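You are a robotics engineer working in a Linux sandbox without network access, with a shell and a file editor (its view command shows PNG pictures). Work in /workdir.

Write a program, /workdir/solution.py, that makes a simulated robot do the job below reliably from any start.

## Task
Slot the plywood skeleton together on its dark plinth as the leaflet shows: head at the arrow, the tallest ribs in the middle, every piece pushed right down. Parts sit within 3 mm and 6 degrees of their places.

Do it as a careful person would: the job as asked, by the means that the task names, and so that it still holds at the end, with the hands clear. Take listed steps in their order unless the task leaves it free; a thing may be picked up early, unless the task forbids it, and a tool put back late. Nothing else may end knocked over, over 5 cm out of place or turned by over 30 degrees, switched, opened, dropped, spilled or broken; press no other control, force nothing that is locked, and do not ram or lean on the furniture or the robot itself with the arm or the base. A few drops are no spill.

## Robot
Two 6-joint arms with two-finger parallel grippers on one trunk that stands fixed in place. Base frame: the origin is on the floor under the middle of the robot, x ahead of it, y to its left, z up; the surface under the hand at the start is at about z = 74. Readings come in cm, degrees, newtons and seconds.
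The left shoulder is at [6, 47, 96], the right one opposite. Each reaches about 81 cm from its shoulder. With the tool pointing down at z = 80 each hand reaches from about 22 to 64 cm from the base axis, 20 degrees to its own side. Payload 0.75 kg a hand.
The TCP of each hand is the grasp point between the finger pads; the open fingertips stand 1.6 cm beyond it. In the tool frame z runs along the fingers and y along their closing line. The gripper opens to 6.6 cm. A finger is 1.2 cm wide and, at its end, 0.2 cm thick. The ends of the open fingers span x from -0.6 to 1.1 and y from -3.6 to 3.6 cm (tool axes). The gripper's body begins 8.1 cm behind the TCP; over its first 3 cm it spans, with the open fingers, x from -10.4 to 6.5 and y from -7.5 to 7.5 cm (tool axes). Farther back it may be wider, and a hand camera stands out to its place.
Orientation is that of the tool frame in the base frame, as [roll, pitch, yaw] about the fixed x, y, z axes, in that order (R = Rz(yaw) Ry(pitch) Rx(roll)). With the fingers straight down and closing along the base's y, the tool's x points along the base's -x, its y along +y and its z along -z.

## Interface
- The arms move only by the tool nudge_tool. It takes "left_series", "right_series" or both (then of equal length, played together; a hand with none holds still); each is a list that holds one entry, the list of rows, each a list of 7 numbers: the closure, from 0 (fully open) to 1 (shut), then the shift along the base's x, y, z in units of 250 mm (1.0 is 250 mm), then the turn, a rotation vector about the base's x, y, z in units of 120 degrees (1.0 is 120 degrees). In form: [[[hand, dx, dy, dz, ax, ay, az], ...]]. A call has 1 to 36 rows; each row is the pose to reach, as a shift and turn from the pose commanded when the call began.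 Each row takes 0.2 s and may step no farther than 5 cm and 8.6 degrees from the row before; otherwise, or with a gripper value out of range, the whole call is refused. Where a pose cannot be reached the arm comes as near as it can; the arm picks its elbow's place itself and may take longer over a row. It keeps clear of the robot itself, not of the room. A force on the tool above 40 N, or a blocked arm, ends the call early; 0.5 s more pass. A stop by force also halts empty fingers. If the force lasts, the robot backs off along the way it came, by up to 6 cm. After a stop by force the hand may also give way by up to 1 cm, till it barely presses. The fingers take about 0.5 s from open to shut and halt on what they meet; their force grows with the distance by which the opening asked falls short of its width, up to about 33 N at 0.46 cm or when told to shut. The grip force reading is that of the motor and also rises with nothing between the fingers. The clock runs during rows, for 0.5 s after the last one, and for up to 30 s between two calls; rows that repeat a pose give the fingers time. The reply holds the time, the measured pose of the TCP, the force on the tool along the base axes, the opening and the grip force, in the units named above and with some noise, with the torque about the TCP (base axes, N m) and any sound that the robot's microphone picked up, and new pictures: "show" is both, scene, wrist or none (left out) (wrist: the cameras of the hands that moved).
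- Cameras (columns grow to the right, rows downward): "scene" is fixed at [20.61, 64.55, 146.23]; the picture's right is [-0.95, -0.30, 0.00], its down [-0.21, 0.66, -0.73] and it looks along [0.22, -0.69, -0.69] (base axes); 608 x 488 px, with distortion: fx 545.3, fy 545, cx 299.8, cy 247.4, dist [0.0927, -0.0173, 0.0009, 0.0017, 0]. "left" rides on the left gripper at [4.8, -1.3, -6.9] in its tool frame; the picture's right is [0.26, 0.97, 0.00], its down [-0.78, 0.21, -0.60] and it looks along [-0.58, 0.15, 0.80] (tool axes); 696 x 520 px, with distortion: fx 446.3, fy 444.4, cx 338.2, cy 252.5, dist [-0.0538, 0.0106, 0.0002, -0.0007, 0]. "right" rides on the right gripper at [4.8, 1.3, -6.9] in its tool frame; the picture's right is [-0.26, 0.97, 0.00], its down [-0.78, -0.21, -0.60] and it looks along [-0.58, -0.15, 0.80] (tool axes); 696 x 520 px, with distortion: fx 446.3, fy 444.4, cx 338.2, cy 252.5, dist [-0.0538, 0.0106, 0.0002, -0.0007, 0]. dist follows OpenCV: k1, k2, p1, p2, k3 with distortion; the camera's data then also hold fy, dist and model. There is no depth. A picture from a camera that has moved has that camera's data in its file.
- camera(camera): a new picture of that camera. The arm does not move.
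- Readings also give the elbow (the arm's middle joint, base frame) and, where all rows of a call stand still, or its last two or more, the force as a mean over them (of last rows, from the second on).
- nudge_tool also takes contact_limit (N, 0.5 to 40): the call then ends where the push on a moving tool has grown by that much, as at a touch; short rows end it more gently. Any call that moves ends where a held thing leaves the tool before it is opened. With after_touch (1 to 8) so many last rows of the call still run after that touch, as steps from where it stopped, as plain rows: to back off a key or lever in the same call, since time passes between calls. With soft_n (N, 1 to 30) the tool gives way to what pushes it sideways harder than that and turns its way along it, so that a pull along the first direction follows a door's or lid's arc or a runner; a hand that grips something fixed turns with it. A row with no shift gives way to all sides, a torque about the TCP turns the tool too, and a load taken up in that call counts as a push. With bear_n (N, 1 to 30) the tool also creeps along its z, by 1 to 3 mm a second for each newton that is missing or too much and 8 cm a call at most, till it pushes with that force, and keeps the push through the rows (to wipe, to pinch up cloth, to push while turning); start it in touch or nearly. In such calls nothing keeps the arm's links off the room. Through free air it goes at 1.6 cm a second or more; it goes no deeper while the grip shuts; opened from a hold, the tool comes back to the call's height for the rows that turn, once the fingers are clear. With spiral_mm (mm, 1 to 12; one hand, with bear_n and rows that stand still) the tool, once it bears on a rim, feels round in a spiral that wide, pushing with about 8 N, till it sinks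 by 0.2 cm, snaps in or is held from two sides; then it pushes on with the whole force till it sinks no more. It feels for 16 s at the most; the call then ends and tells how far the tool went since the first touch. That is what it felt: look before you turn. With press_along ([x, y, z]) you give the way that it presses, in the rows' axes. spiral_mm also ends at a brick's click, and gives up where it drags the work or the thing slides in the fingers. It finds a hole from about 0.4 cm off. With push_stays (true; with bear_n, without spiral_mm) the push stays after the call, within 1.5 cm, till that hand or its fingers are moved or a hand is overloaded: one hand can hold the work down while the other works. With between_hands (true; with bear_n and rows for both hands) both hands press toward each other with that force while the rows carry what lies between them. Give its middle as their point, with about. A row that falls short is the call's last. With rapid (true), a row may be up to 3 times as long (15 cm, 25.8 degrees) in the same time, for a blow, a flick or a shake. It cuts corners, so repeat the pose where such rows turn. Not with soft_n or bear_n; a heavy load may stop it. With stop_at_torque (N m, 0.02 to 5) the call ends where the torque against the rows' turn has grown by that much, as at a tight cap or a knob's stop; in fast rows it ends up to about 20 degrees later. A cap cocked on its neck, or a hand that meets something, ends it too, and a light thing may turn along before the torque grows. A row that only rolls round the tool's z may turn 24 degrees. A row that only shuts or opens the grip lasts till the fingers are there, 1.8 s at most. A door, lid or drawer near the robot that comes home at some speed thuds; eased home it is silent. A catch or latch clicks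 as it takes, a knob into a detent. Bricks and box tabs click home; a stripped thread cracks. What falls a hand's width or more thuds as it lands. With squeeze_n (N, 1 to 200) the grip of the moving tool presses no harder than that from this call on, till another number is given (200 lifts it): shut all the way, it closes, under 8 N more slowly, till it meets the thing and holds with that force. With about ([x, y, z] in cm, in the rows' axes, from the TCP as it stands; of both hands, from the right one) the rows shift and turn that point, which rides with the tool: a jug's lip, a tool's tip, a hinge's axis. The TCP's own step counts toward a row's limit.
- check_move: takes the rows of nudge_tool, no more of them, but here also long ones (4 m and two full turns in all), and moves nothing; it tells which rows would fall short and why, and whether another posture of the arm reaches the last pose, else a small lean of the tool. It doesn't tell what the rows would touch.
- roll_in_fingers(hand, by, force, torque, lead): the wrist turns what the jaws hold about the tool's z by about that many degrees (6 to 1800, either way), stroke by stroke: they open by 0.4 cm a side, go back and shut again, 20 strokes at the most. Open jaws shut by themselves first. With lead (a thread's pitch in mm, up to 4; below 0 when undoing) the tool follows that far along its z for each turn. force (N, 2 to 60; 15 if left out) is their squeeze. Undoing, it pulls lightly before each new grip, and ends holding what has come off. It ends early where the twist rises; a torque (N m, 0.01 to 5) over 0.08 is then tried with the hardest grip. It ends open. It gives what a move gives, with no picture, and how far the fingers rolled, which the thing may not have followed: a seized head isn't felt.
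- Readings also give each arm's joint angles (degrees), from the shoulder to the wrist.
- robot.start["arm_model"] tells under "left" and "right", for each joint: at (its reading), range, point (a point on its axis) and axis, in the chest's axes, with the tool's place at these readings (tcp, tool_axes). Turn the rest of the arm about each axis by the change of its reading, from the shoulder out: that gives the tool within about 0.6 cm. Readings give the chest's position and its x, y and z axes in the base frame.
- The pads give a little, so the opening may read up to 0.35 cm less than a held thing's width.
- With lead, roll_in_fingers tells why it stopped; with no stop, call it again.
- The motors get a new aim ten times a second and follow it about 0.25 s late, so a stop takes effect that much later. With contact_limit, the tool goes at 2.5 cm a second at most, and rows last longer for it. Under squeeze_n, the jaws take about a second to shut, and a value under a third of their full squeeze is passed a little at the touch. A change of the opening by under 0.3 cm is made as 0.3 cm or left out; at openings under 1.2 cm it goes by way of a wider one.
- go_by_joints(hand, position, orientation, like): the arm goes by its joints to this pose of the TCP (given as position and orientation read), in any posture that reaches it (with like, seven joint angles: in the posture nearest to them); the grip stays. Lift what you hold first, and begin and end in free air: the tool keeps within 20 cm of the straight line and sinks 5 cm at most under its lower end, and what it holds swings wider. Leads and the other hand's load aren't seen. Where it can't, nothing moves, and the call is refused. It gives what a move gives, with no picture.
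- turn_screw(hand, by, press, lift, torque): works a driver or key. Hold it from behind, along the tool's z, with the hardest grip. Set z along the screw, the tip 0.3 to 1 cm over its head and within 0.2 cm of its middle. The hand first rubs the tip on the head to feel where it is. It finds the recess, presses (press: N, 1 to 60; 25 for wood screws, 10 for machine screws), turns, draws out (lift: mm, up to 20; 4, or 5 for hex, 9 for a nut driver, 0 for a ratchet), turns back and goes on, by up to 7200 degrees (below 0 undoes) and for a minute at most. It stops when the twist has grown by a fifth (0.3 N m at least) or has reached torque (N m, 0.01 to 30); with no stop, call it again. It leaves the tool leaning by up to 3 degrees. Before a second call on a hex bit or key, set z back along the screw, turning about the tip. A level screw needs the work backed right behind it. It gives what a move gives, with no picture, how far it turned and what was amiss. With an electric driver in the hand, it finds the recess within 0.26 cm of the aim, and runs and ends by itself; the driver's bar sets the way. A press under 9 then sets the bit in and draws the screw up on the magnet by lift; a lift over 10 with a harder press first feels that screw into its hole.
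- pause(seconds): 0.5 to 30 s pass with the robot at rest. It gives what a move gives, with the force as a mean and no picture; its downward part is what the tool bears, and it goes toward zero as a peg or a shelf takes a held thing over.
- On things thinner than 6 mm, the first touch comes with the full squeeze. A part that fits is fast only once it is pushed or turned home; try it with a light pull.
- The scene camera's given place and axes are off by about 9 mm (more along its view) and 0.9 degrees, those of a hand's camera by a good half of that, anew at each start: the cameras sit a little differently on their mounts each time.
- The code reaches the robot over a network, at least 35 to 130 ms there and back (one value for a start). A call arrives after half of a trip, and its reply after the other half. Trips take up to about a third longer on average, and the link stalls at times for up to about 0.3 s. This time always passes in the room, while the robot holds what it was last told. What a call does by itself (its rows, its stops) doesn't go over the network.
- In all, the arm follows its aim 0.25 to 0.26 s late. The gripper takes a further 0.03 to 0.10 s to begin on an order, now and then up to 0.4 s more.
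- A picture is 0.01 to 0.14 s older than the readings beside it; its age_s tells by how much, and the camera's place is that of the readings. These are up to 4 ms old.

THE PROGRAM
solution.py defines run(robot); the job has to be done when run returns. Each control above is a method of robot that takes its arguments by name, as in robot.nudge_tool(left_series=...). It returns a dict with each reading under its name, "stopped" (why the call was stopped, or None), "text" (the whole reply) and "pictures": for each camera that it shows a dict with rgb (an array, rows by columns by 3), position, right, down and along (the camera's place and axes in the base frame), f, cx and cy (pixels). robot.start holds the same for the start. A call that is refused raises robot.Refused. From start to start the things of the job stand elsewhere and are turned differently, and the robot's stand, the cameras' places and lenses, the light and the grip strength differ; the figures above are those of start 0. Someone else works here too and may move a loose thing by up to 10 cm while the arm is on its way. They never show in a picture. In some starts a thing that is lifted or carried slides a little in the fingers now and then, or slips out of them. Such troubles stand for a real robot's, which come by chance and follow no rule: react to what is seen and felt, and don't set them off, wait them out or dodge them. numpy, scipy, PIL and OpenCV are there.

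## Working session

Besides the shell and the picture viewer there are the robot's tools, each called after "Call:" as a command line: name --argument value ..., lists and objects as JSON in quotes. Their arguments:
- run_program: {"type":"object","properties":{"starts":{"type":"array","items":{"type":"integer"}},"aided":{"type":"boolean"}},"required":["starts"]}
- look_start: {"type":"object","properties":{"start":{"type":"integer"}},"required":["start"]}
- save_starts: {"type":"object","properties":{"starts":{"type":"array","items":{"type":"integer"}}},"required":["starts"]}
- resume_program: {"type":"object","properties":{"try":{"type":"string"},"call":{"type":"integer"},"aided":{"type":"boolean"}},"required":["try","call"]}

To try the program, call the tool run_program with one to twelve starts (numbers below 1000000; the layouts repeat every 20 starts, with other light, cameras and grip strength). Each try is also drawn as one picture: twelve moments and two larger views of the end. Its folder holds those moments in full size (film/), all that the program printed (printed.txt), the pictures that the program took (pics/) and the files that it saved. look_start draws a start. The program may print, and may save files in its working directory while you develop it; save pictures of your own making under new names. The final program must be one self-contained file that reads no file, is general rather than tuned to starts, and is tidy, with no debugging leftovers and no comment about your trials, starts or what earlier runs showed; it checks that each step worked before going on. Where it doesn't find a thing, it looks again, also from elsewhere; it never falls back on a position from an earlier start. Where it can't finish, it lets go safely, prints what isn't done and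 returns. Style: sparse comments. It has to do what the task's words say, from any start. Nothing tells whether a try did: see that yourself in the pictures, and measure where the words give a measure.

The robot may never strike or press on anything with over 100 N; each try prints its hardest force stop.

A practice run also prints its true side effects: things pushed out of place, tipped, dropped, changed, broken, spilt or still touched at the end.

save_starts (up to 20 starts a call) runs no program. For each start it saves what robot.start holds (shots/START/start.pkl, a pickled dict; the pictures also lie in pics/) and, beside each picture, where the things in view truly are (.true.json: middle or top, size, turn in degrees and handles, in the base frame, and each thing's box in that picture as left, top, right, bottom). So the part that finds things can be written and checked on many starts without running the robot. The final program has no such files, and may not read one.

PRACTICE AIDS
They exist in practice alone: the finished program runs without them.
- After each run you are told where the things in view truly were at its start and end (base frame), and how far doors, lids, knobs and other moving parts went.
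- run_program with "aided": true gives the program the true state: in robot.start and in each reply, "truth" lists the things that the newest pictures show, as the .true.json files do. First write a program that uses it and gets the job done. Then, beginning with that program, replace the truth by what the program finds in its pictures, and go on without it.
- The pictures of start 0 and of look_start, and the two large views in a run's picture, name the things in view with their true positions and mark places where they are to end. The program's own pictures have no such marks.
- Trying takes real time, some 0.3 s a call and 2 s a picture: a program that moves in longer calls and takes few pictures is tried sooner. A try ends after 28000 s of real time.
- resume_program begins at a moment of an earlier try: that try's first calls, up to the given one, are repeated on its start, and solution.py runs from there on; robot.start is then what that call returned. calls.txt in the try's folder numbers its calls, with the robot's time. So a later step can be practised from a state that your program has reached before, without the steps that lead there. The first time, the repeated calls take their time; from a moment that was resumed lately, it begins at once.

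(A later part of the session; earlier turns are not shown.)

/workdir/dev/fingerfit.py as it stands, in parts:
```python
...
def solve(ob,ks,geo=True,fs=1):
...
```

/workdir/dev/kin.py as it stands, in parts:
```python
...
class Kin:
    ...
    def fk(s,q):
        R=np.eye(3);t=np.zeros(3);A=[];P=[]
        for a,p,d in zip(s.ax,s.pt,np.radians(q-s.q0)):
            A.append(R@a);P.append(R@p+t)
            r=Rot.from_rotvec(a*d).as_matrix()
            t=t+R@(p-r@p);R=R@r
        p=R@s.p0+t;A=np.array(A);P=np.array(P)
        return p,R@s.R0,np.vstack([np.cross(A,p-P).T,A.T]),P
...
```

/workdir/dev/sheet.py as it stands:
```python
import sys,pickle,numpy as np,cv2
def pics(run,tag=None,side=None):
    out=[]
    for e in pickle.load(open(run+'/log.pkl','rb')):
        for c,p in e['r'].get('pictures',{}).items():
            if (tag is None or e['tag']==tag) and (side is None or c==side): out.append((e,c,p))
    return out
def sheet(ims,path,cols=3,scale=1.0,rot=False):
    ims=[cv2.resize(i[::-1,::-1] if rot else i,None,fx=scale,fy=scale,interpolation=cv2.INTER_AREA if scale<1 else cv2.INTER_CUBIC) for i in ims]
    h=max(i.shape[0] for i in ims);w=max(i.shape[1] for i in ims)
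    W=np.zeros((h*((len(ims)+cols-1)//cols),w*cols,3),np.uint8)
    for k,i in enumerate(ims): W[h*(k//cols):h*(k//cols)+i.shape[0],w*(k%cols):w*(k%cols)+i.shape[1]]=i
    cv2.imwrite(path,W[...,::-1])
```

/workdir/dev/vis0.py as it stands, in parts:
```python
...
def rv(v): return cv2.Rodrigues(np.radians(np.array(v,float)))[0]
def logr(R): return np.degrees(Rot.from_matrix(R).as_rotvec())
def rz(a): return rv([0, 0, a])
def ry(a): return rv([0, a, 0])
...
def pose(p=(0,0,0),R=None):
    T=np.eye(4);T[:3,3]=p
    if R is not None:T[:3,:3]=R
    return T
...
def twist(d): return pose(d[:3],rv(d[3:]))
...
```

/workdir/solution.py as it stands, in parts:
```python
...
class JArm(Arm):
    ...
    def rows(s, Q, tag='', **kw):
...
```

```bash
cd /workdir; python3 -c "
import pickle,numpy as np
np.set_printoptions(precision=2,suppress=True,linewidth=170,formatter={'float':lambda x:'%5.2f'%x})
A=[[e for e in pickle.load(open(f'runs/005_start{s}/log.pkl','rb')) if e['side']=='right'] for s in (14,9)]
for a,b in zip(*A): print(a['tag'],'%5.1f'%(a['qc'][0]-A[0][-1]['qc'][0]),a['qc']-a['q'],b['qc']-b['q'],a['r']['right_contact_force'])
"
```

```text
park -17.0 [ 0.63 -0.44  1.09 -0.51 -0.88  0.54] [ 0.08 -0.98  1.57 -0.12 -0.34  0.29] [8.7, 4.5, 5.6]
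go   0.0 [ 0.57  0.05  0.19 -0.88 -2.33  0.30] [ 0.57 -0.17  0.20 -0.63 -1.69 -0.00] [-15.2, -11.6, -1.8]
tri   0.5 [ 0.56 -0.13  0.39 -0.83 -1.90  0.38] [ 0.74 -0.46  0.54 -1.18 -1.50  0.74] [-17.1, -12.5, -3.4]
tri   1.0 [ 0.55  0.11  0.11 -0.72 -1.47  0.28] [ 0.64 -0.36  0.35 -0.81 -1.19  0.57] [-16.9, -12.8, -3.8]
tri   1.5 [ 0.67 -0.08  0.42 -0.84 -1.96  0.59] [ 0.55 -0.16  0.01 -0.83 -0.99  0.38] [-16.8, -13.4, -2.1]
tri   2.0 [ 0.55  0.02  0.39 -0.73 -1.62  0.45] [ 0.56 -0.32  0.49 -0.90 -1.43  0.60] [-16.4, -13.1, -4.2]
tri   2.5 [ 0.52 -0.25  0.70 -0.85 -1.86  0.17] [ 0.57 -0.43  0.53 -1.02 -1.39  0.51] [-16.8, -14.0, -3.9]
tri   3.0 [ 0.41 -0.24  0.72 -0.59 -1.96  0.24] [ 0.47 -0.15  0.14 -0.60 -1.06  0.23] [-15.5, -14.0, -3.0]
tri   2.5 [ 0.30 -0.81  1.37 -1.05 -2.41  0.17] [ 0.21 -0.71  0.82 -1.10 -1.58  0.00] [4.2, 3.5, 3.2]
tri   2.0 [ 0.38 -1.23  1.16 -1.26 -2.25  0.13] [ 0.33 -1.14  0.99 -1.40 -1.69  0.39] [10.5, 8.9, 2.9]
tri   1.5 [ 0.44 -1.79  1.51 -1.31 -2.40  0.34] [ 0.10 -1.62  1.21 -0.99 -1.75 -0.03] [11.5, 10.0, 2.3]
tri   1.0 [ 0.48 -2.32  0.90 -1.41 -1.85  0.38] [ 0.27 -2.13  1.51 -1.24 -1.97  0.17] [15.1, 11.9, -0.7]
tri   0.5 [ 0.40 -2.56  1.10 -1.28 -1.87  0.44] [ 0.33 -2.62  1.58 -1.34 -1.89  0.47] [19.4, 14.1, 0.4]
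tri   0.0 [ 0.32 -2.68  1.27 -1.31 -2.02  0.61] [ 0.35 -2.76  1.64 -1.30 -2.12  0.17] [18.6, 14.6, 0.6]
tri  -0.5 [ 0.33 -2.57  1.22 -1.18 -2.05  0.25] [ 0.31 -2.73  1.60 -1.34 -1.99  0.42] [17.6, 13.1, -0.4]
tri  -1.0 [ 0.44 -2.71  1.53 -1.27 -2.38  0.40] [ 0.17 -2.57  1.34 -1.04 -1.57  0.18] [15.8, 11.7, 0.4]
tri  -1.5 [ 0.34 -2.97  2.03 -1.26 -2.77  0.39] [ 0.24 -2.89  1.83 -1.26 -2.04  0.34] [10.6, 8.4, -1.9]
tri  -2.0 [ 0.39 -2.84  2.09 -1.39 -2.90  0.13] [ 0.18 -2.64  1.22 -1.18 -1.42  0.33] [18.6, 13.8, 0.8]
tri  -2.5 [ 0.46 -2.56  1.77 -1.54 -2.79  0.43] [ 0.24 -2.93  1.61 -1.33 -2.04  0.38] [15.8, 11.0, -0.5]
tri  -3.0 [ 0.56 -2.83  2.07 -1.67 -2.88  0.72] [ 0.29 -2.85  1.83 -1.33 -2.23  0.60] [17.1, 11.9, 0.9]
tri  -2.5 [ 0.68 -2.30  1.49 -1.21 -2.20  0.98] [ 0.65 -2.29  1.16 -1.04 -1.53  0.98] [17.0, 11.7, 1.7]
tri  -2.0 [ 0.66 -1.73  0.95 -1.10 -1.99  0.85] [ 0.72 -1.83  0.83 -0.97 -1.51  1.10] [-1.5, -0.8, -3.4]
tri  -1.5 [ 0.59 -1.27  0.54 -1.06 -1.71  0.87] [ 0.64 -1.35  0.71 -0.84 -1.65  0.72] [-6.0, -4.8, -5.7]
tri  -1.0 [ 0.51 -0.77  0.77 -0.75 -1.96  0.41] [ 0.60 -0.81  0.51 -0.68 -1.31  0.56] [-14.1, -9.8, -4.7]
tri  -0.5 [ 0.52 -0.30  0.89 -0.66 -2.15  0.23] [ 0.77 -0.36  0.27 -1.02 -1.18  0.71] [-16.3, -12.6, -4.3]
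tri   0.0 [ 0.45 -0.35  0.97 -0.78 -2.04  0.23] [ 0.50 -0.25  0.22 -0.64 -1.12  0.70] [-16.8, -12.9, -2.1]
wait   0.0 [ 0.49 -0.45  1.03 -1.03 -1.99  0.36] [ 0.48 -0.34  0.45 -0.86 -1.22  0.72] [-11.9, -9.0, -3.3]
```

```bash
cd /workdir; python3 -c "
import sys; sys.path.insert(0,'dev')
from kin import *; from vis0 import *
np.set_printoptions(precision=2,suppress=True,linewidth=170,formatter={'float':lambda x:'%5.2f'%x})
K=Kin(pickle.load(open('shots/14/start.pkl','rb')),'right')
A=[e for e in pickle.load(open(f'runs/005_start14/log.pkl','rb')) if e['side']=='right']
for a in A:
    pc,Rc=K.fk(a['qc'])[:2];p,R=K.fk(a['q'])[:2]
    print(a['tag'].ljust(4),pc,'err',p-pc,logr(R@Rc.T),'q',np.array(a['r']['right_joint angles'])[J],a['q']-np.array(a['r']['right_joint angles'])[J])
" | cut -c1-150
```

```text
park [30.00 -38.00 105.00] err [ 0.19 -0.04  0.37] [ 0.40  0.40 -0.10] q [19.90 -18.90 110.70  0.50 88.50 20.00] [ 0.04 -0.04  0.06  0.02 -0.04 -0.04]
go   [47.00 -8.00 94.00] err [-0.39 -0.54  0.11] [-0.39  2.04  0.32] q [37.00 34.90 63.70 19.40 70.70 -57.70] [-0.00  0.02  0.01  0.07  0.02 -0.04]
tri  [46.57 -7.49 93.82] err [-0.20 -0.43  0.08] [-0.20  1.63  0.29] q [37.50 35.60 62.90 19.90 70.80 -57.30] [ 0.01  0.00  0.11  0.01 -0.01 -0.03]
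tri  [46.13 -6.99 93.65] err [-0.14 -0.44  0.16] [-0.10  1.30  0.10] q [38.00 35.90 62.80 20.30 70.80 -56.70] [ 0.02 -0.04 -0.00  0.00  0.06 -0.03]
tri  [45.68 -6.50 93.48] err [-0.12 -0.50  0.15] [-0.17  1.53  0.43] q [38.40 36.60 62.00 20.90 71.90 -56.50] [ 0.00 -0.05 -0.02  0.02 -0.05 -0.03]
tri  [45.23 -6.01 93.31] err [-0.09 -0.39  0.24] [-0.04  1.19  0.33] q [39.00 36.90 61.60 21.40 71.90 -55.90] [ 0.02  0.05 -0.08 -0.09  0.11  0.00]
tri  [44.77 -5.52 93.14] err [-0.11 -0.32  0.17] [-0.08  1.51  0.19] q [39.60 37.70 60.70 21.90 72.70 -55.10] [-0.05  0.02  0.00  0.03  0.05 -0.02]
tri  [44.30 -5.04 92.97] err [-0.16 -0.33  0.16] [-0.32  1.38  0.45] q [40.10 38.30 60.10 22.20 73.40 -54.70] [ 0.06 -0.09  0.08 -0.03 -0.05  0.01]
tri  [44.77 -5.52 93.14] err [-0.28 -0.08  0.00] [-0.17  1.98  0.57] q [39.70 38.30 60.10 22.20 73.30 -55.20] [ 0.07 -0.02 -0.06 -0.07  0.00  0.08]
tri  [45.23 -6.01 93.31] err [-0.30 -0.10 -0.51] [-0.31  2.50  0.35] q [39.20 38.30 60.60 21.80 72.70 -55.60] [-0.01 -0.09  0.15  0.04 -0.06  0.02]
tri  [45.68 -6.50 93.48] err [-0.22 -0.08 -0.86] [-0.45  2.74  0.51] q [38.60 38.30 60.90 21.40 72.30 -56.30] [ 0.03 -0.03 -0.01 -0.00 -0.01  0.01]
tri  [46.13 -6.99 93.65] err [-0.27 -0.16 -1.69] [-0.76  3.26  0.27] q [38.10 38.30 62.10 21.00 71.20 -56.80] [-0.01 -0.01 -0.10 -0.00  0.04 -0.03]
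tri  [46.57 -7.49 93.82] err [-0.25 -0.10 -1.83] [-0.88  3.22  0.41] q [37.70 38.10 62.20 20.40 70.80 -57.40] [-0.03 -0.07  0.11 -0.04 -0.05  0.01]
tri  [47.00 -8.00 94.00] err [-0.30 -0.01 -1.86] [-0.88  3.26  0.69] q [37.20 37.70 62.60 19.90 70.40 -58.00] [ 0.05 -0.05  0.03 -0.01  0.01 -0.05]
tri  [47.42 -8.51 94.18] err [-0.28 -0.06 -1.81] [-0.96  3.31  0.35] q [36.70 37.10 63.20 19.30 69.90 -58.20] [ 0.04 -0.05 -0.02 -0.04  0.04  0.01]
tri  [47.84 -9.03 94.36] err [-0.22 -0.09 -1.78] [-0.93  3.44  0.46] q [36.10 36.70 63.30 18.80 69.80 -58.90] [ 0.03 -0.02  0.07  0.06 -0.04  0.05]
tri  [48.25 -9.55 94.54] err [-0.24  0.03 -1.77] [-0.98  3.57  0.66] q [35.70 36.50 63.30 18.30 69.70 -59.30] [ 0.03 -0.06  0.07  0.04 -0.04 -0.04]
tri  [48.65 -10.08 94.72] err [-0.23  0.03 -1.61] [-0.81  3.70  0.36] q [35.20 35.80 63.80 17.90 69.30 -59.50] [-0.02  0.01  0.02  0.07 -0.01 -0.08]
tri  [49.05 -10.61 94.90] err [-0.27 -0.03 -1.51] [-0.64  3.63  0.49] q [34.60 35.10 64.60 17.60 68.70 -60.30] [ 0.01 -0.06  0.04  0.03 -0.03 -0.08]
tri  [49.43 -11.15 95.09] err [-0.15 -0.01 -1.60] [-0.55  3.66  0.65] q [34.00 34.80 64.80 17.20 68.30 -61.10] [ 0.01  0.01  0.03  0.06 -0.04 -0.07]
tri  [49.05 -10.61 94.90] err [ 0.01 -0.24 -1.41] [-0.64  2.79  0.67] q [34.40 34.80 64.90 17.30 68.10 -60.90] [-0.01 -0.03  0.01 -0.00 -0.01 -0.03]
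tri  [48.65 -10.08 94.72] err [-0.08 -0.34 -1.17] [-0.62  2.57  0.53] q [34.90 34.80 64.90 17.70 68.40 -60.40] [ 0.01 -0.10  0.06 -0.01 -0.02  0.10]
tri  [48.25 -9.55 94.54] err [-0.16 -0.34 -0.94] [-0.48  2.26  0.56] q [35.50 34.70 64.90 18.20 68.50 -59.80] [-0.02  0.04 -0.04 -0.06  0.10 -0.01]
tri  [47.84 -9.03 94.36] err [-0.14 -0.34 -0.36] [-0.43  1.85  0.35] q [36.00 34.70 64.20 18.40 69.30 -58.90] [ 0.06  0.04 -0.06 -0.06  0.05  0.04]
tri  [47.42 -8.51 94.18] err [-0.12 -0.37  0.15] [-0.27  1.53  0.27] q [36.60 34.80 63.50 18.70 70.00 -58.10] [-0.05 -0.03  0.02  0.04  0.04 -0.08]
tri  [47.00 -8.00 94.00] err [-0.13 -0.25  0.18] [-0.10  1.48  0.30] q [37.10 35.30 63.00 19.40 70.30 -57.70] [ 0.02  0.02 -0.06 -0.03  0.13  0.02]
wait [47.00 -8.00 94.00] err [-0.12 -0.19  0.15] [ 0.10  1.58  0.34] q [37.10 35.50 62.80 19.60 70.40 -57.80] [-0.02 -0.08  0.07  0.01 -0.02 -0.01]
```

```bash
cd /workdir
cat > dev/arm1.py <<'EOF'
import pickle
LOG = []
def save(): pickle.dump(LOG, open('log.pkl', 'wb'))
DOWN = np.diag([-1.0, 1.0, -1.0])
J = [0, 1, 3, 4, 5, 6]
TIP = pose((0.39, 0, 1.52))
np.set_printoptions(precision=2, suppress=True, linewidth=170)
class Arm:
    def __init__(s, robot, side, cal):
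        s.robot, s.side, s.sg, s.grip = robot, side, 1 if side == 'left' else -1, 0.0
        m = robot.start['arm_model'][side]; c = np.array(robot.start['chest position'])
        s.q0 = np.array(m['at'])[J]; s.lim = np.array(m['range'])[J]
        s.pt = np.array(m['point'])[J] + c; a = np.array(m['axis'])[J]; s.ax = a / np.linalg.norm(a, axis=1)[:, None]
        s.T0 = pose(np.array(m['tcp']) + c, Rot.from_matrix(np.array(m['tool_axes']).T).as_matrix())
        s.q = s.q0.copy(); s.qc = s.q0.copy(); s.slack = np.full(6, .5); s.cal = cal
        s.take(robot.start)
    def fk(s, q):
        R = np.eye(3); t = np.zeros(3); A = []; P = []
        for a, p, d in zip(s.ax, s.pt, q - s.q0):
            A.append(R @ a); P.append(R @ p + t); r = rv(a * d); t = t + R @ (p - r @ p); R = R @ r
        T = pose(t, R) @ s.T0; A = np.array(A)
        return T, np.vstack([np.cross(A, T[:3, 3] - np.array(P)).T * np.pi / 180, A.T])
    def true(s, q):
        T, Jm = s.fk(q); x = s.cal
        return twist(x[12:18]) @ s.fk(q + x[:6] - x[6:12] * Jm[2] * 180 / np.pi / 40)[0] @ TIP
    def ik(s, T, q, real=True):
        q = q.copy(); W = np.array([1, 1, 1, .35, .35, .35])
        for i in range(60):
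            B, Jm = s.fk(q)
            if real: B = s.true(q)
            e = np.r_[T[:3, 3] - B[:3, 3], logr(T[:3, :3] @ B[:3, :3].T)] * W
            if np.linalg.norm(e) < 2e-3: break
            Jm = Jm * W[:, None]; d = np.linalg.solve(Jm.T @ Jm + 1e-4 * np.eye(6), Jm.T @ e)
            q = np.clip(q + d * min(1, 10 / np.abs(d).max()), s.lim[:, 0], s.lim[:, 1])
        s.miss = np.linalg.norm(e)
        return q
    def take(s, r):
        s.r = r
        s.read = pose(r[s.side + '_position'], Rot.from_euler('xyz', r[s.side + '_orientation'], degrees=True).as_matrix())
        s.q = s.ik(s.read, np.array(r[s.side + '_joint angles'])[J], False)
        s.gap = r[s.side + '_finger_gap']; s.f = np.array(r[s.side + '_contact_force']); s.T = s.true(s.q)
    def band(s):
        return np.array([.15, 2.0 * abs(s.fk(s.q)[1][2, 1]) , .4, .2, .2, .1])
    def play(s, Q, tag='', **kw):
        C = s.fk(s.qc)[0]; rows = []
        for q in Q:
            T = s.fk(q)[0]
            rows.append([float(x) for x in [s.grip, *((T[:3, 3] - C[:3, 3]) / 25), *(logr(T[:3, :3] @ C[:3, :3].T) / 120)]])
        q0, qc0 = s.q, s.qc
        r = s.robot.nudge_tool(**{s.side + '_series': [rows]}, **kw); s.take(r); s.qc = Q[-1].copy()
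        s.slack = np.clip(s.slack + (s.qc - qc0 - s.q + q0) / s.band(), 0, 1)
        moved = np.abs(s.q - q0) > .12
        s.slack[moved] = (s.q > q0)[moved]
        if r['stopped'] or 'bear_n' in kw: print(tag, r['stopped']); s.qc = s.q + (qc0 - q0)
        LOG.append(dict(tag=tag, side=s.side, qc=s.qc.copy(), q=s.q.copy(), r=r, kw=kw))
        return r
    def line(s, T, step=2.5, turn=5.0, hold=0, tag='', **kw):
        A = s.T; d = T[:3, 3] - A[:3, 3]; w = logr(T[:3, :3] @ A[:3, :3].T)
        n = int(max(1, np.ceil(np.linalg.norm(d) / step), np.ceil(np.linalg.norm(w) / turn)))
        q = s.q; lag = s.qc - s.q; slack = s.slack.copy(); Q = []; band = s.band()
        for i in range(1, n + 1):
            q1 = s.ik(pose(A[:3, 3] + d * i / n, rv(w * i / n) @ A[:3, :3]), q)
            new = np.where(np.abs(q1 - q) > .06, q1 > q, slack)
            lag = lag + (new - slack) * band; slack = new; q = q1; Q.append(q + lag)
        if s.miss > .05: print(tag, 'out of reach', s.miss)
        Q += [Q[-1]] * hold
        while len(Q) > 36: s.play(Q[:30], tag); Q = Q[30:]
        return s.play(Q, tag, **kw)
    def err(s, T): return np.r_[T[:3, 3] - s.T[:3, 3], logr(T[:3, :3] @ s.T[:3, :3].T)]
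    def go(s, T, tol=.1, tries=6, tag='', **kw):
        for i in range(tries):
            s.line(T, tag=tag, **kw); e = s.err(T)
            if np.linalg.norm(e[:2]) < tol and abs(e[2]) < 2 * tol and np.linalg.norm(e[3:]) < 8 * tol: break
        print(tag, s.side, i + 1, e)
    def jaws(s, gap, tag='jaws', **kw):
        s.grip = float(np.clip(1 - gap / 6.6, 0, 1)); return s.play([s.qc] * 5, tag, **kw)
    def look(s, tag='', cam=None):
        r = s.robot.camera(camera=cam or s.side); LOG.append(dict(tag=tag, side=cam or s.side, r=r, q=s.q.copy(), state=s.r)); return r
def hand(p, yaw, tilt): return pose(p, rz(yaw) @ ry(-tilt) @ DOWN)
def up(T, h): return pose((0, 0, h)) @ T
EOF
python3 - <<'EOF'
import pickle
c=pickle.load(open('/workdir/tmp/kin14.pkl','rb'))
open('/workdir/dev/cal14.py','w').write('CAL = {%s}\n'%', '.join('%r: np.array(%s)'%(k,[round(float(x),3) for x in v]) for k,v in c.items()))
EOF
cat > dev/e4.py <<'EOF'
def run(robot):
    L, R = Arm(robot, 'left', CAL['left']), Arm(robot, 'right', CAL['right'])
    try:
        L.go(hand((40, 22, 99), -90, 40), tol=1, tag='park')
        R.go(hand((34, -14, 97), 90, 10), tol=1, tag='park')
        def show(tag, z):
            R.go(hand((40, -4, z), 90, 10), tol=.5, tag='show'); R.look(tag + '_own')
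            for p, yaw, tilt in (((40, 2, 94.5), -90, 45), ((36, 3, 94), -60, 50), ((43, 3, 93), -100, 60)):
                L.go(hand(p, yaw, tilt), tol=1, tag='obs'); L.look(tag)
            L.go(hand((40, 10, 96), -90, 45), tol=1, tag='obs'); L.look(tag + '_far')
        k = 0
        for tag, y, z, w, tilt, zs in (('legs', -10.5, 80.8, 4.2, 0, 93), ('tallest', -17.7, 84.0, 3.0, 10, 94), ('neck', -14.1, 76.5, 6.4, 0, 91), ('tail', -21.3, 77.7, 2.6, 0, 91)):
            T = hand((34.45, y, z), 90, tilt)
            R.jaws(w); R.go(up(T, 92 - z), tol=.3, tag='over'); R.go(up(T, 3), tol=.1, tag='near'); R.go(T, tol=.1, tag='at')
            R.look(tag + '_pre'); R.jaws(0); print('gap', R.gap, R.r['right_grasp_force'], R.err(T))
            R.line(up(T, 3), step=.6, tag='lift'); print(R.f); R.line(up(T, 96 - z), tag='lift'); print('gap', R.gap)
            show(tag, zs)
            D = hand((44 + 5 * (k // 2), -24 - 10 * (k % 2), z - .2), 90, tilt); k += 1
            R.line(up(D, 96 - z)); R.go(D, tol=.3, tag='drop'); R.jaws(w); R.line(up(D, 96 - z))
        R.jaws(2.0)
        T = hand((34.5, -32.1, 77.0), 0, 0)
        R.go(up(T, 19), tol=.3, tag='over'); R.go(up(T, 3), tol=.1, tag='near'); R.go(T, tol=.1, tag='at')
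        R.look('skull_pre'); R.jaws(0); print('gap', R.gap, R.err(T)); R.line(up(T, 3), step=.6, tag='lift'); R.line(up(T, 19), tag='lift')
        R.go(hand((40, -4, 92), 0, 15), tol=.5, tag='show'); R.look('skull_own')
        for p, yaw, tilt in (((40, 3, 93), -90, 55), ((36, 4, 93), -60, 55), ((40, 12, 96), -90, 45)):
            L.go(hand(p, yaw, tilt), tol=1, tag='obs'); L.look('skull')
        R.line(hand((44, -30, 96), 0, 0)); R.go(hand((52, -40, 77), 0, 0), tol=.3); R.jaws(3); R.line(hand((44, -30, 96), 0, 0))
        T = hand((58.6 + .105 * 1, 6.4, 77.3), -96, 25)
        L.jaws(2.4); L.go(up(T, 15), tol=.3, tag='over'); L.go(up(T, 3), tol=.1, tag='near'); L.go(T, tol=.1, tag='at')
        L.look('bb_pre'); L.jaws(0); print('gap', L.gap, L.err(T)); L.line(up(T, 3), step=.6, tag='lift'); L.line(up(T, 15), tag='lift')
        R.jaws(6.6)
        L.go(hand((50, 8, 92), -90, 25), tol=.5, tag='show'); L.look('bb_own')
        for p, yaw, tilt in (((41, -8, 93), 15, 55), ((41, -2, 93), 15, 55), ((38, 2, 94), 25, 50), ((33, -4, 97), 30, 45)):
            R.go(hand(p, yaw, tilt), tol=1, tag='obs'); R.look('bb')
        R.go(hand((36, -12, 96), 15, 55), tol=1, tag='obs'); L.go(hand((50, 22, 92), -90, 25), tol=.5, tag='show')
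        L.go(hand((42, 8, 93), -40, 10), tol=.5, tag='show'); R.look('bb')
        L.look('end', 'scene')
    finally:
        save()
EOF
cat dev/vis0.py dev/arm1.py dev/cal14.py dev/e4.py > solution.py
```

```text
(no output)
```

Call:
run_program --starts '[14]' --aided true

```text
start 14: the program crashed; ended at 229 s after 177 calls; force stops 2, the hardest at 48 N; side effects: none; picture: runs/006_start14/film.png
truly, at the start (base frame, cm): dark plinth middle [47.9, -4.1, 74.7], turned -90.0 degrees; pair of legs middle [34.2, 5.7, 78.0], turned -92.0 degrees; pair of legs middle [34.4, -10.5, 78.0], turned -90.0 degrees; backbone middle [58.6, 5.4, 77.0], turned -96.0 degrees; shortest rib middle [34.8, 23.7, 78.0], turned -92.0 degrees; short rib middle [34.5, -24.9, 78.9], turned -90.0 degrees; tall rib middle [34.4, 12.9, 79.8], turned -92.0 degrees; tallest rib middle [35.1, 30.9, 80.7], turned -92.0 degrees; tallest rib middle [34.4, -17.7, 80.7], turned -90.0 degrees; tall rib middle [34.5, -28.5, 79.8], turned -90.0 degrees; short rib middle [34.6, 16.5, 78.9], turned -92.0 degrees; shortest rib middle [34.3, 9.3, 78.0], turned -92.0 degrees; tail bone middle [35.0, 27.3, 76.5], turned -92.0 degrees; tail bone middle [34.5, -21.3, 76.5], turned -90.0 degrees; neck crosspiece middle [34.4, -14.1, 75.9], turned -90.0 degrees; skull half middle [34.7, 20.1, 76.3], turned -2.0 degrees
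truly, at the end (base frame, cm): dark plinth middle [47.9, -4.1, 74.7], turned -90.0 degrees; pair of legs middle [34.2, 5.7, 78.0], turned -92.0 degrees; pair of legs middle [34.1, -10.7, 78.0], turned -90.0 degrees; backbone middle [58.6, 5.4, 77.0], turned -96.0 degrees; shortest rib middle [34.8, 23.7, 78.0], turned -92.0 degrees; short rib middle [34.5, -25.1, 78.9], turned -90.0 degrees; tall rib middle [34.4, 12.9, 79.8], turned -92.0 degrees; tallest rib middle [35.1, 30.9, 80.7], turned -92.0 degrees; tallest rib middle [43.5, -33.9, 80.2], turned -90.0 degrees; tall rib middle [34.5, -28.6, 79.8], turned -90.0 degrees; short rib middle [34.6, 16.5, 78.9], turned -92.0 degrees; shortest rib middle [34.3, 9.3, 78.0], turned -92.0 degrees; tail bone middle [35.0, 27.3, 76.5], turned -92.0 degrees; tail bone middle [33.8, -21.4, 76.5], turned -90.0 degrees; neck crosspiece middle [48.3, -24.0, 75.4], turned -89.0 degrees; skull half middle [34.7, 20.1, 76.3], turned -2.0 degrees
0.35]
obs left 1 [ 0.3  -0.4   0.66 -0.43 -0.36  0.24]
obs left 1 [-0.11  0.6  -0.56  1.56  0.37  0.61]
obs left 2 [ 0.07  0.06  0.05 -0.5   0.21  0.62]
obs left 1 [-0.25  0.34 -0.58  1.2   0.37  0.46]
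drop right 3 [-0.14 -0.22  0.04 -0.05  0.11 -0.12]
over right 2 [ 0.2   0.07 -0.39 -0.06  0.56  0.64]
near right 4 [ 0.07 -0.06  0.05 -0.07 -0.33 -0.13]
at stopped in row 1 (right hand): the force on the tool passed its limit at 48 N (the readings are from after the stop); the commanded pose is now the measured one
at stopped in row 1 (right hand): the force on the tool passed its limit at 40 N (the readings are from after the stop); the commanded pose is now the measured one
at right 6 [-0.65 -0.38 -1.23 -1.08  1.82  0.37]
gap 0.0 [-0.61 -0.15 -1.21 -0.78  1.71  0.26]
show right 2 [-0.15 -0.05  0.7   1.15 -0.32  0.25]
obs left 1 [ 0.51 -0.22  1.06 -1.49 -0.93  0.09]
obs left 1 [-0.09 -0.35 -0.24 -0.15 -0.25  0.2 ]
obs left 2 [-0.02  0.07  0.06  0.29 -0.13  0.58]
 right 3 [-0.25 -0.04  0.15  0.21  0.23 -0.03]
over out of reach 2.6969906231701275
over out of reach 2.8310119088457486
over out of reach 2.9913547555986866
over out of reach 3.002180365424971
over out of reach 2.99733665937231
over out of reach 3.0034348313872052
over left 6 [ 2.17 -1.58  0.76  0.69  1.92 -0.93]
near out of reach 5.279935160201411
near out of reach 10.141380927166686
near out of reach 5.642477442186351
Traceback (most recent call last):
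  File "solution.py", line 259, in run
    L.jaws(2.4); L.go(up(T, 15), tol=.3, tag='over'); L.go(up(T, 3), tol=.1, tag='near'); L.go(T, tol=.1, tag='at')
                                                      ~~~~^^^^^^^^^^^^^^^^^^^^^^^^^^^^^^
  File "solution.py", line 221, in go
    s.line(T, tag=tag, **kw); e = s.err(T)
    ~~~~~~^^^^^^^^^^^^^^^^^^
  File "solution.py", line 217, in line
    return s.play(Q, tag, **kw)
           ~~~~~~^^^^^^^^^^^^^^
  File "solution.py", line 199, in play
    r = s.robot.nudge_tool(**{s.side + '_series': [rows]}, **kw); s.take(r); s.qc = Q[-1].copy()
Refused: row 1 steps farther than a row can; nothing moved
```

```bash
cd /workdir; grep -v '^obs\|^show\|^over' runs/006_start14/printed.txt | cut -c1-120 | head -50
```

```text
park left 1 [ 0.43 -0.15  0.27 -0.06 -2.28  0.57]
park right 1 [ 0.1   0.06  0.04  0.25 -2.06  0.19]
near right 6 [ 0.14  0.18  0.24  0.36 -0.18  0.1 ]
at right 2 [-0.06  0.08  0.03  0.03  0.14  0.05]
gap 3.07 24.1 [-0.07  0.03  0.04 -0.07  0.24  0.05]
lift stopped in row 6 (right hand): the held thing left the tool; the commanded pose is now the measured one
[2.6 4.9 1.8]
gap 0.0
drop right 3 [-0.12 -0.13 -0.02 -0.03  0.14  0.22]
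near right 6 [-0.05  0.09  0.05  0.24 -0.    0.09]
at right 6 [-0.02 -0.04 -0.07 -0.26  0.38 -0.1 ]
gap 1.28 23.7 [ 0.03 -0.03 -0.09 -0.26  0.38 -0.1 ]
[-1.9  0.3 -7.9]
gap 1.28
drop right 3 [ 0.07 -0.05  0.19 -0.07 -0.21 -0.21]
near right 6 [ 0.17  0.14  0.23  0.24 -0.24  0.22]
at right 2 [-0.04 -0.07  0.08 -0.39  0.21 -0.13]
gap 4.9 23.4 [-0.02 -0.01  0.17 -0.2   0.1  -0.12]
[-2.  -2.4 -7.9]
gap 4.9
drop right 2 [ 0.21  0.06  0.14  0.02 -0.17 -0.17]
near right 6 [ 0.01 -0.02  0.03 -0.   -0.19  0.09]
at right 2 [ 0.05 -0.    0.03 -0.08  0.15 -0.06]
gap 1.15 24.4 [-0.11 -0.01 -0.06 -0.26  0.55 -0.07]
lift stopped in row 5 (right hand): the held thing left the tool; the commanded pose is now the measured one
[1.7 0.5 1.1]
gap 0.0
drop right 3 [-0.14 -0.22  0.04 -0.05  0.11 -0.12]
near right 4 [ 0.07 -0.06  0.05 -0.07 -0.33 -0.13]
at stopped in row 1 (right hand): the force on the tool passed its limit at 48 N (the readings are from after the stop);
at stopped in row 1 (right hand): the force on the tool passed its limit at 40 N (the readings are from after the stop);
at right 6 [-0.65 -0.38 -1.23 -1.08  1.82  0.37]
gap 0.0 [-0.61 -0.15 -1.21 -0.78  1.71  0.26]
 right 3 [-0.25 -0.04  0.15  0.21  0.23 -0.03]
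near out of reach 5.279935160201411
near out of reach 10.141380927166686
near out of reach 5.642477442186351
Traceback (most recent call last):
  File "solution.py", line 259, in run
    L.jaws(2.4); L.go(up(T, 15), tol=.3, tag='over'); L.go(up(T, 3), tol=.1, tag='near'); L.go(T, tol=.1, tag='at')
                                                      ~~~~^^^^^^^^^^^^^^^^^^^^^^^^^^^^^^
  File "solution.py", line 221, in go
    s.line(T, tag=tag, **kw); e = s.err(T)
    ~~~~~~^^^^^^^^^^^^^^^^^^
  File "solution.py", line 217, in line
    return s.play(Q, tag, **kw)
```

```bash
cd /workdir; python3 -c "
import sys; sys.path.insert(0,'dev')
from sheet import *
P=pics('runs/006_start14')
print([(i,e['tag']) for i,(e,c,p) in enumerate(P)])
g=lambda im:(255*(im/255.)**.7).astype(np.uint8)
sheet([g(p['rgb']) for e,c,p in P if e['tag'].endswith('_pre') or e['tag'] in('tallest_own','neck_own')],'tmp/a.png',4,0.7,True)
sheet([g(p['rgb']) for e,c,p in P if e['tag'] in('tallest','neck','tallest_far','neck_far')],'tmp/b.png',4,0.7,True)
"
```

```text
[(0, 'legs_pre'), (1, 'legs_own'), (2, 'legs'), (3, 'legs'), (4, 'legs'), (5, 'legs_far'), (6, 'tallest_pre'), (7, 'tallest_own'), (8, 'tallest'), (9, 'tallest'), (10, 'tallest'), (11, 'tallest_far'), (12, 'neck_pre'), (13, 'neck_own'), (14, 'neck'), (15, 'neck'), (16, 'neck'), (17, 'neck_far'), (18, 'tail_pre'), (19, 'tail_own'), (20, 'tail'), (21, 'tail'), (22, 'tail'), (23, 'tail_far'), (24, 'skull_pre'), (25, 'skull_own'), (26, 'skull'), (27, 'skull'), (28, 'skull')]
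```

View /workdir/tmp/a.png

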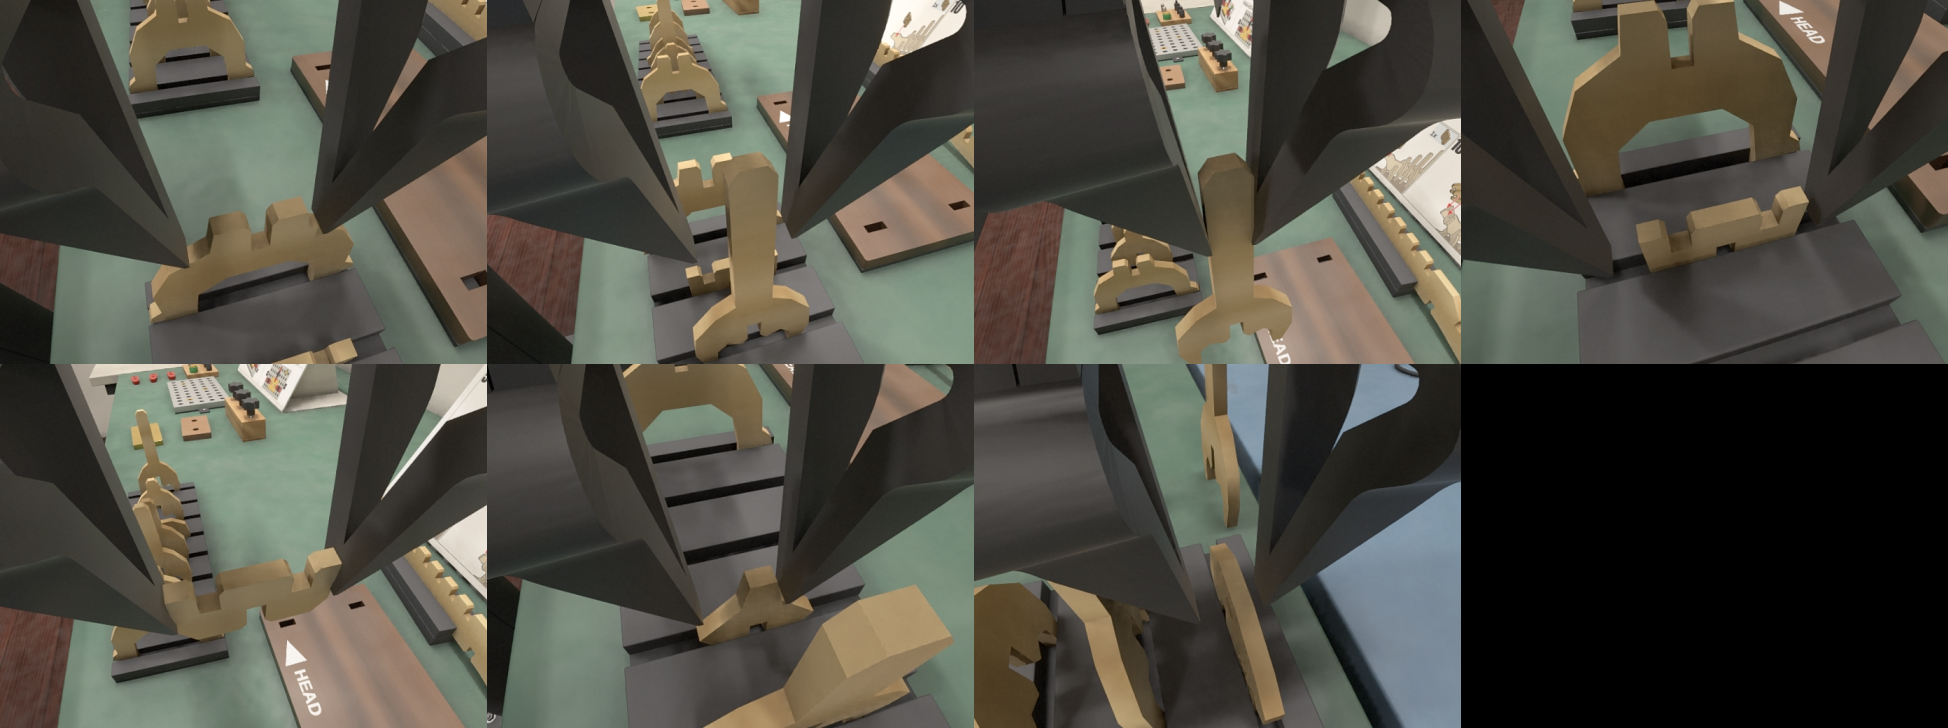

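View /workdir/tmp/b.png

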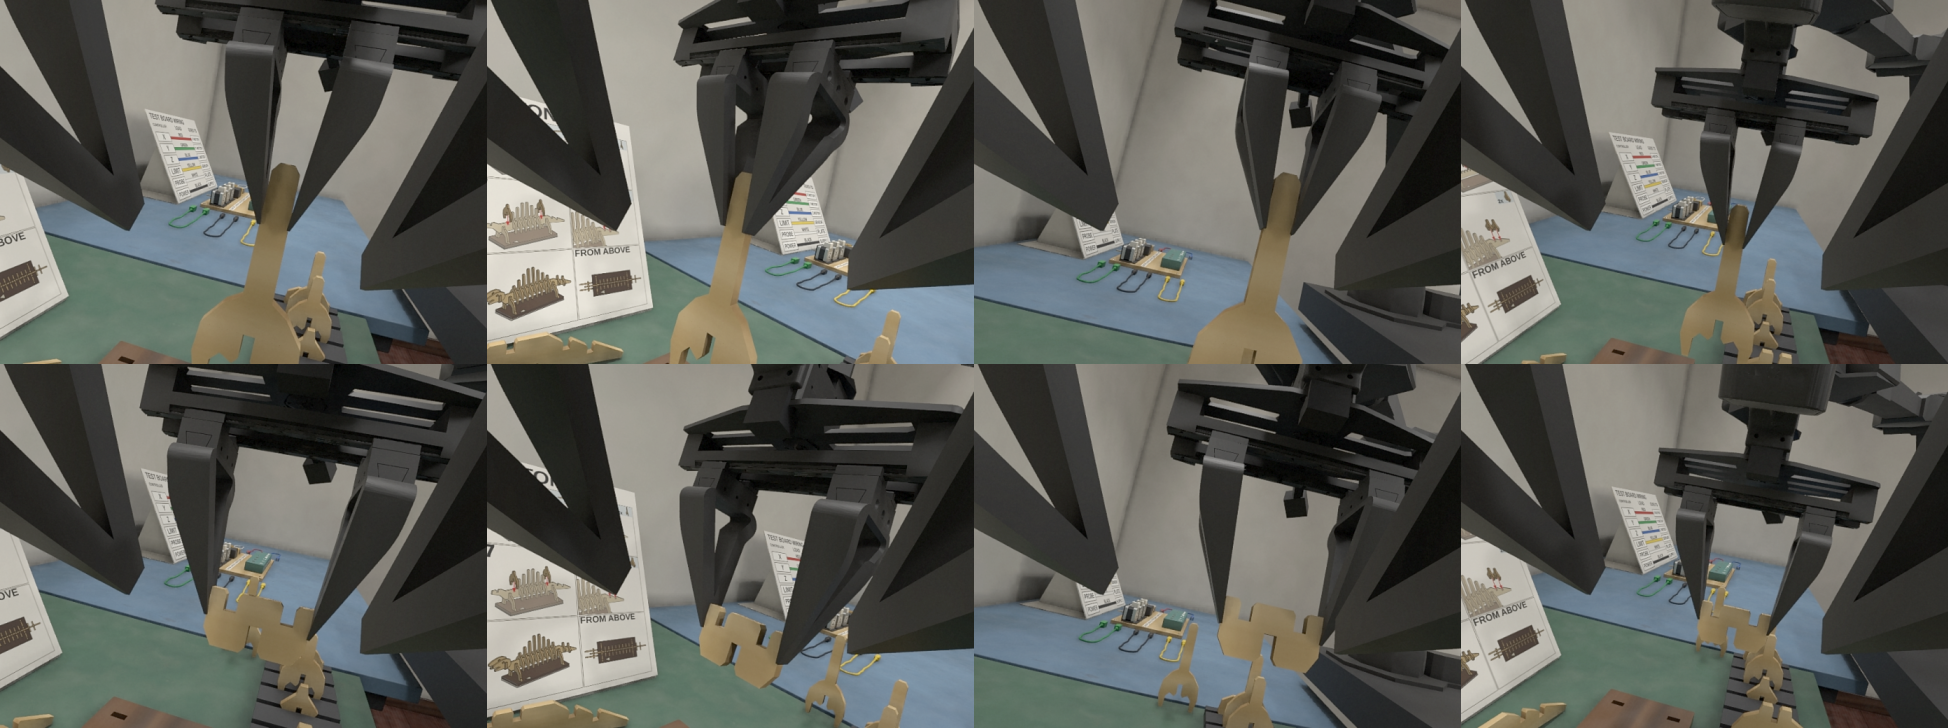

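```bash
cd /workdir
python3 - <<'EOF'
s=open('/workdir/dev/arm1.py').read()
s=s.replace("if r['stopped'] or 'bear_n' in kw: print(tag, r['stopped']); s.qc = s.q + (qc0 - q0)","if r['stopped'] or 'bear_n' in kw: print(tag, r['stopped']); s.qc = s.q.copy(); s.slack[:] = .5")
open('/workdir/dev/arm1.py','w').write(s)
EOF
cat > dev/e5.py <<'EOF'
def truth(A, names):
    r = A.look('truth', 'scene')
    print([(t['name'], t['centre'], t['yaw'], t['tilt']) for t in r['truth'] if t['name'] in names])
def run(robot):
    L, R = Arm(robot, 'left', CAL['left']), Arm(robot, 'right', CAL['right'])
    try:
        L.go(hand((40, 22, 99), -90, 40), tol=1, tag='park')
        def show(tag, z, tilt):
            R.go(hand((40, -4, z), 0, tilt), tol=.5, tag='show'); R.look(tag + '_own')
            for p, yaw, tilt in (((40, 3, 94), -90, 42), ((36, 4, 93.5), -60, 45), ((42, 5, 92), -95, 55)):
                L.go(hand(p, yaw, tilt), tol=1, tag='obs'); L.look(tag)
            L.go(hand((40, 14, 97), -90, 45), tol=1, tag='obs')
        def pick(A, T, w, tag):
            z = T[2, 3]
            A.jaws(w); A.go(up(T, 93 - z), tol=.3, tag='over'); A.go(up(T, 3), tol=.2, tag='near'); A.go(T, tol=.1, tag='at')
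            A.look(tag + '_pre'); A.jaws(0); print('gap', A.gap, A.err(T))
            A.line(up(T, 3), step=.6, tag='lift'); A.line(up(T, 93 - z), tag='lift'); print('gap', A.gap)
        T = hand((34.4, -10.5, 79.4), 0, 15)
        pick(R, T, 2.0, 'legs'); show('legs', 94, 15)
        T = hand((47.9, -13.1, 80.6), 0, 15)
        R.go(up(T, 5), tol=.3, tag='over'); R.go(up(T, .8), tol=.05, tag='near'); R.look('legs_in')
        L.go(hand((44, 2, 88), -85, 35), tol=1, tag='obs'); L.look('legs_in')
        r = R.play([R.qc] * 3, 'spiral', bear_n=10, spiral_mm=5, press_along=[0, 0, -1]); print(r['text'][-600:]); print(R.err(T))
        L.look('legs_in'); truth(L, ['pair of legs', 'dark plinth'])
        R.jaws(2.0); R.line(up(R.T, 12)); L.look('legs_in'); truth(L, ['pair of legs', 'dark plinth'])
        L.go(hand((40, 14, 97), -90, 45), tol=1, tag='obs')
        for k, (y, z) in enumerate(((-17.7, 84), (-28.5, 82.5), (-24.9, 81))):
            T = hand((34.45, y, z), 90, 5); pick(R, T, 3.0, 'rib')
            D = hand((44 + 3 * k, -22 - 5 * k, z - .4), 90, 5)
            R.line(up(D, 93 - z)); R.go(D, tol=.3, tag='drop'); R.jaws(3); R.line(up(D, 96 - z))
        for k, (tag, y, z) in enumerate((('tail', -21.3, 77.5), ('skull', -32.1, 77.0))):
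            T = hand((34.5, y, z), 0, 15); pick(R, T, 2.0, tag); show(tag, 92, 15)
            R.line(up(T, 15)); R.go(up(T, 2), tol=.1, tag='back'); R.line(T, step=.3, tag='back'); print(R.f, R.err(T)); R.jaws(2.0); R.line(up(T, 17))
        truth(L, ['tail bone', 'skull half'])
        R.jaws(6.6); R.go(hand((34, -18, 97), 15, 40), tol=1, tag='obs')
        T = pose((58.85, 8.0, 77.3), rz(-6) @ ry(-10) @ rz(-90) @ ry(-42) @ DOWN)
        L.jaws(2.4); L.go(up(T, 12), tol=.3, tag='over'); L.go(up(T, 3), tol=.2, tag='near'); L.go(T, tol=.1, tag='at')
        L.look('bb_pre'); L.jaws(0); print('gap', L.gap, L.err(T)); L.look('bb_pre'); truth(L, ['backbone', 'grooved holder'])
        L.line(pose((-.3, 0, 3)) @ T, step=.6, tag='lift'); L.line(pose((-3, 0, 14)) @ T, tag='lift'); truth(L, ['backbone', 'grooved holder'])
        L.go(hand((52, 8, 90), -90, 42), tol=.5, tag='show'); L.look('bb_own')
        for p, yaw, tilt in (((42, -10, 92), 15, 50), ((42, -3, 92), 15, 50), ((38, 1, 93), 25, 50), ((33, -4, 97), 30, 45)):
            R.go(hand(p, yaw, tilt), tol=1, tag='obs'); R.look('bb')
        R.go(hand((34, -14, 96), 15, 50), tol=1, tag='obs'); L.go(hand((52, 4, 90), -90, 42), tol=.5, tag='show')
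        R.go(hand((40, 4, 92), 45, 50), tol=1, tag='obs'); R.look('bb'); truth(L, ['backbone', 'grooved holder'])
    finally:
        save()
EOF
cat dev/vis0.py dev/arm1.py dev/cal14.py dev/e5.py > solution.py
```

```text
(no output)
```

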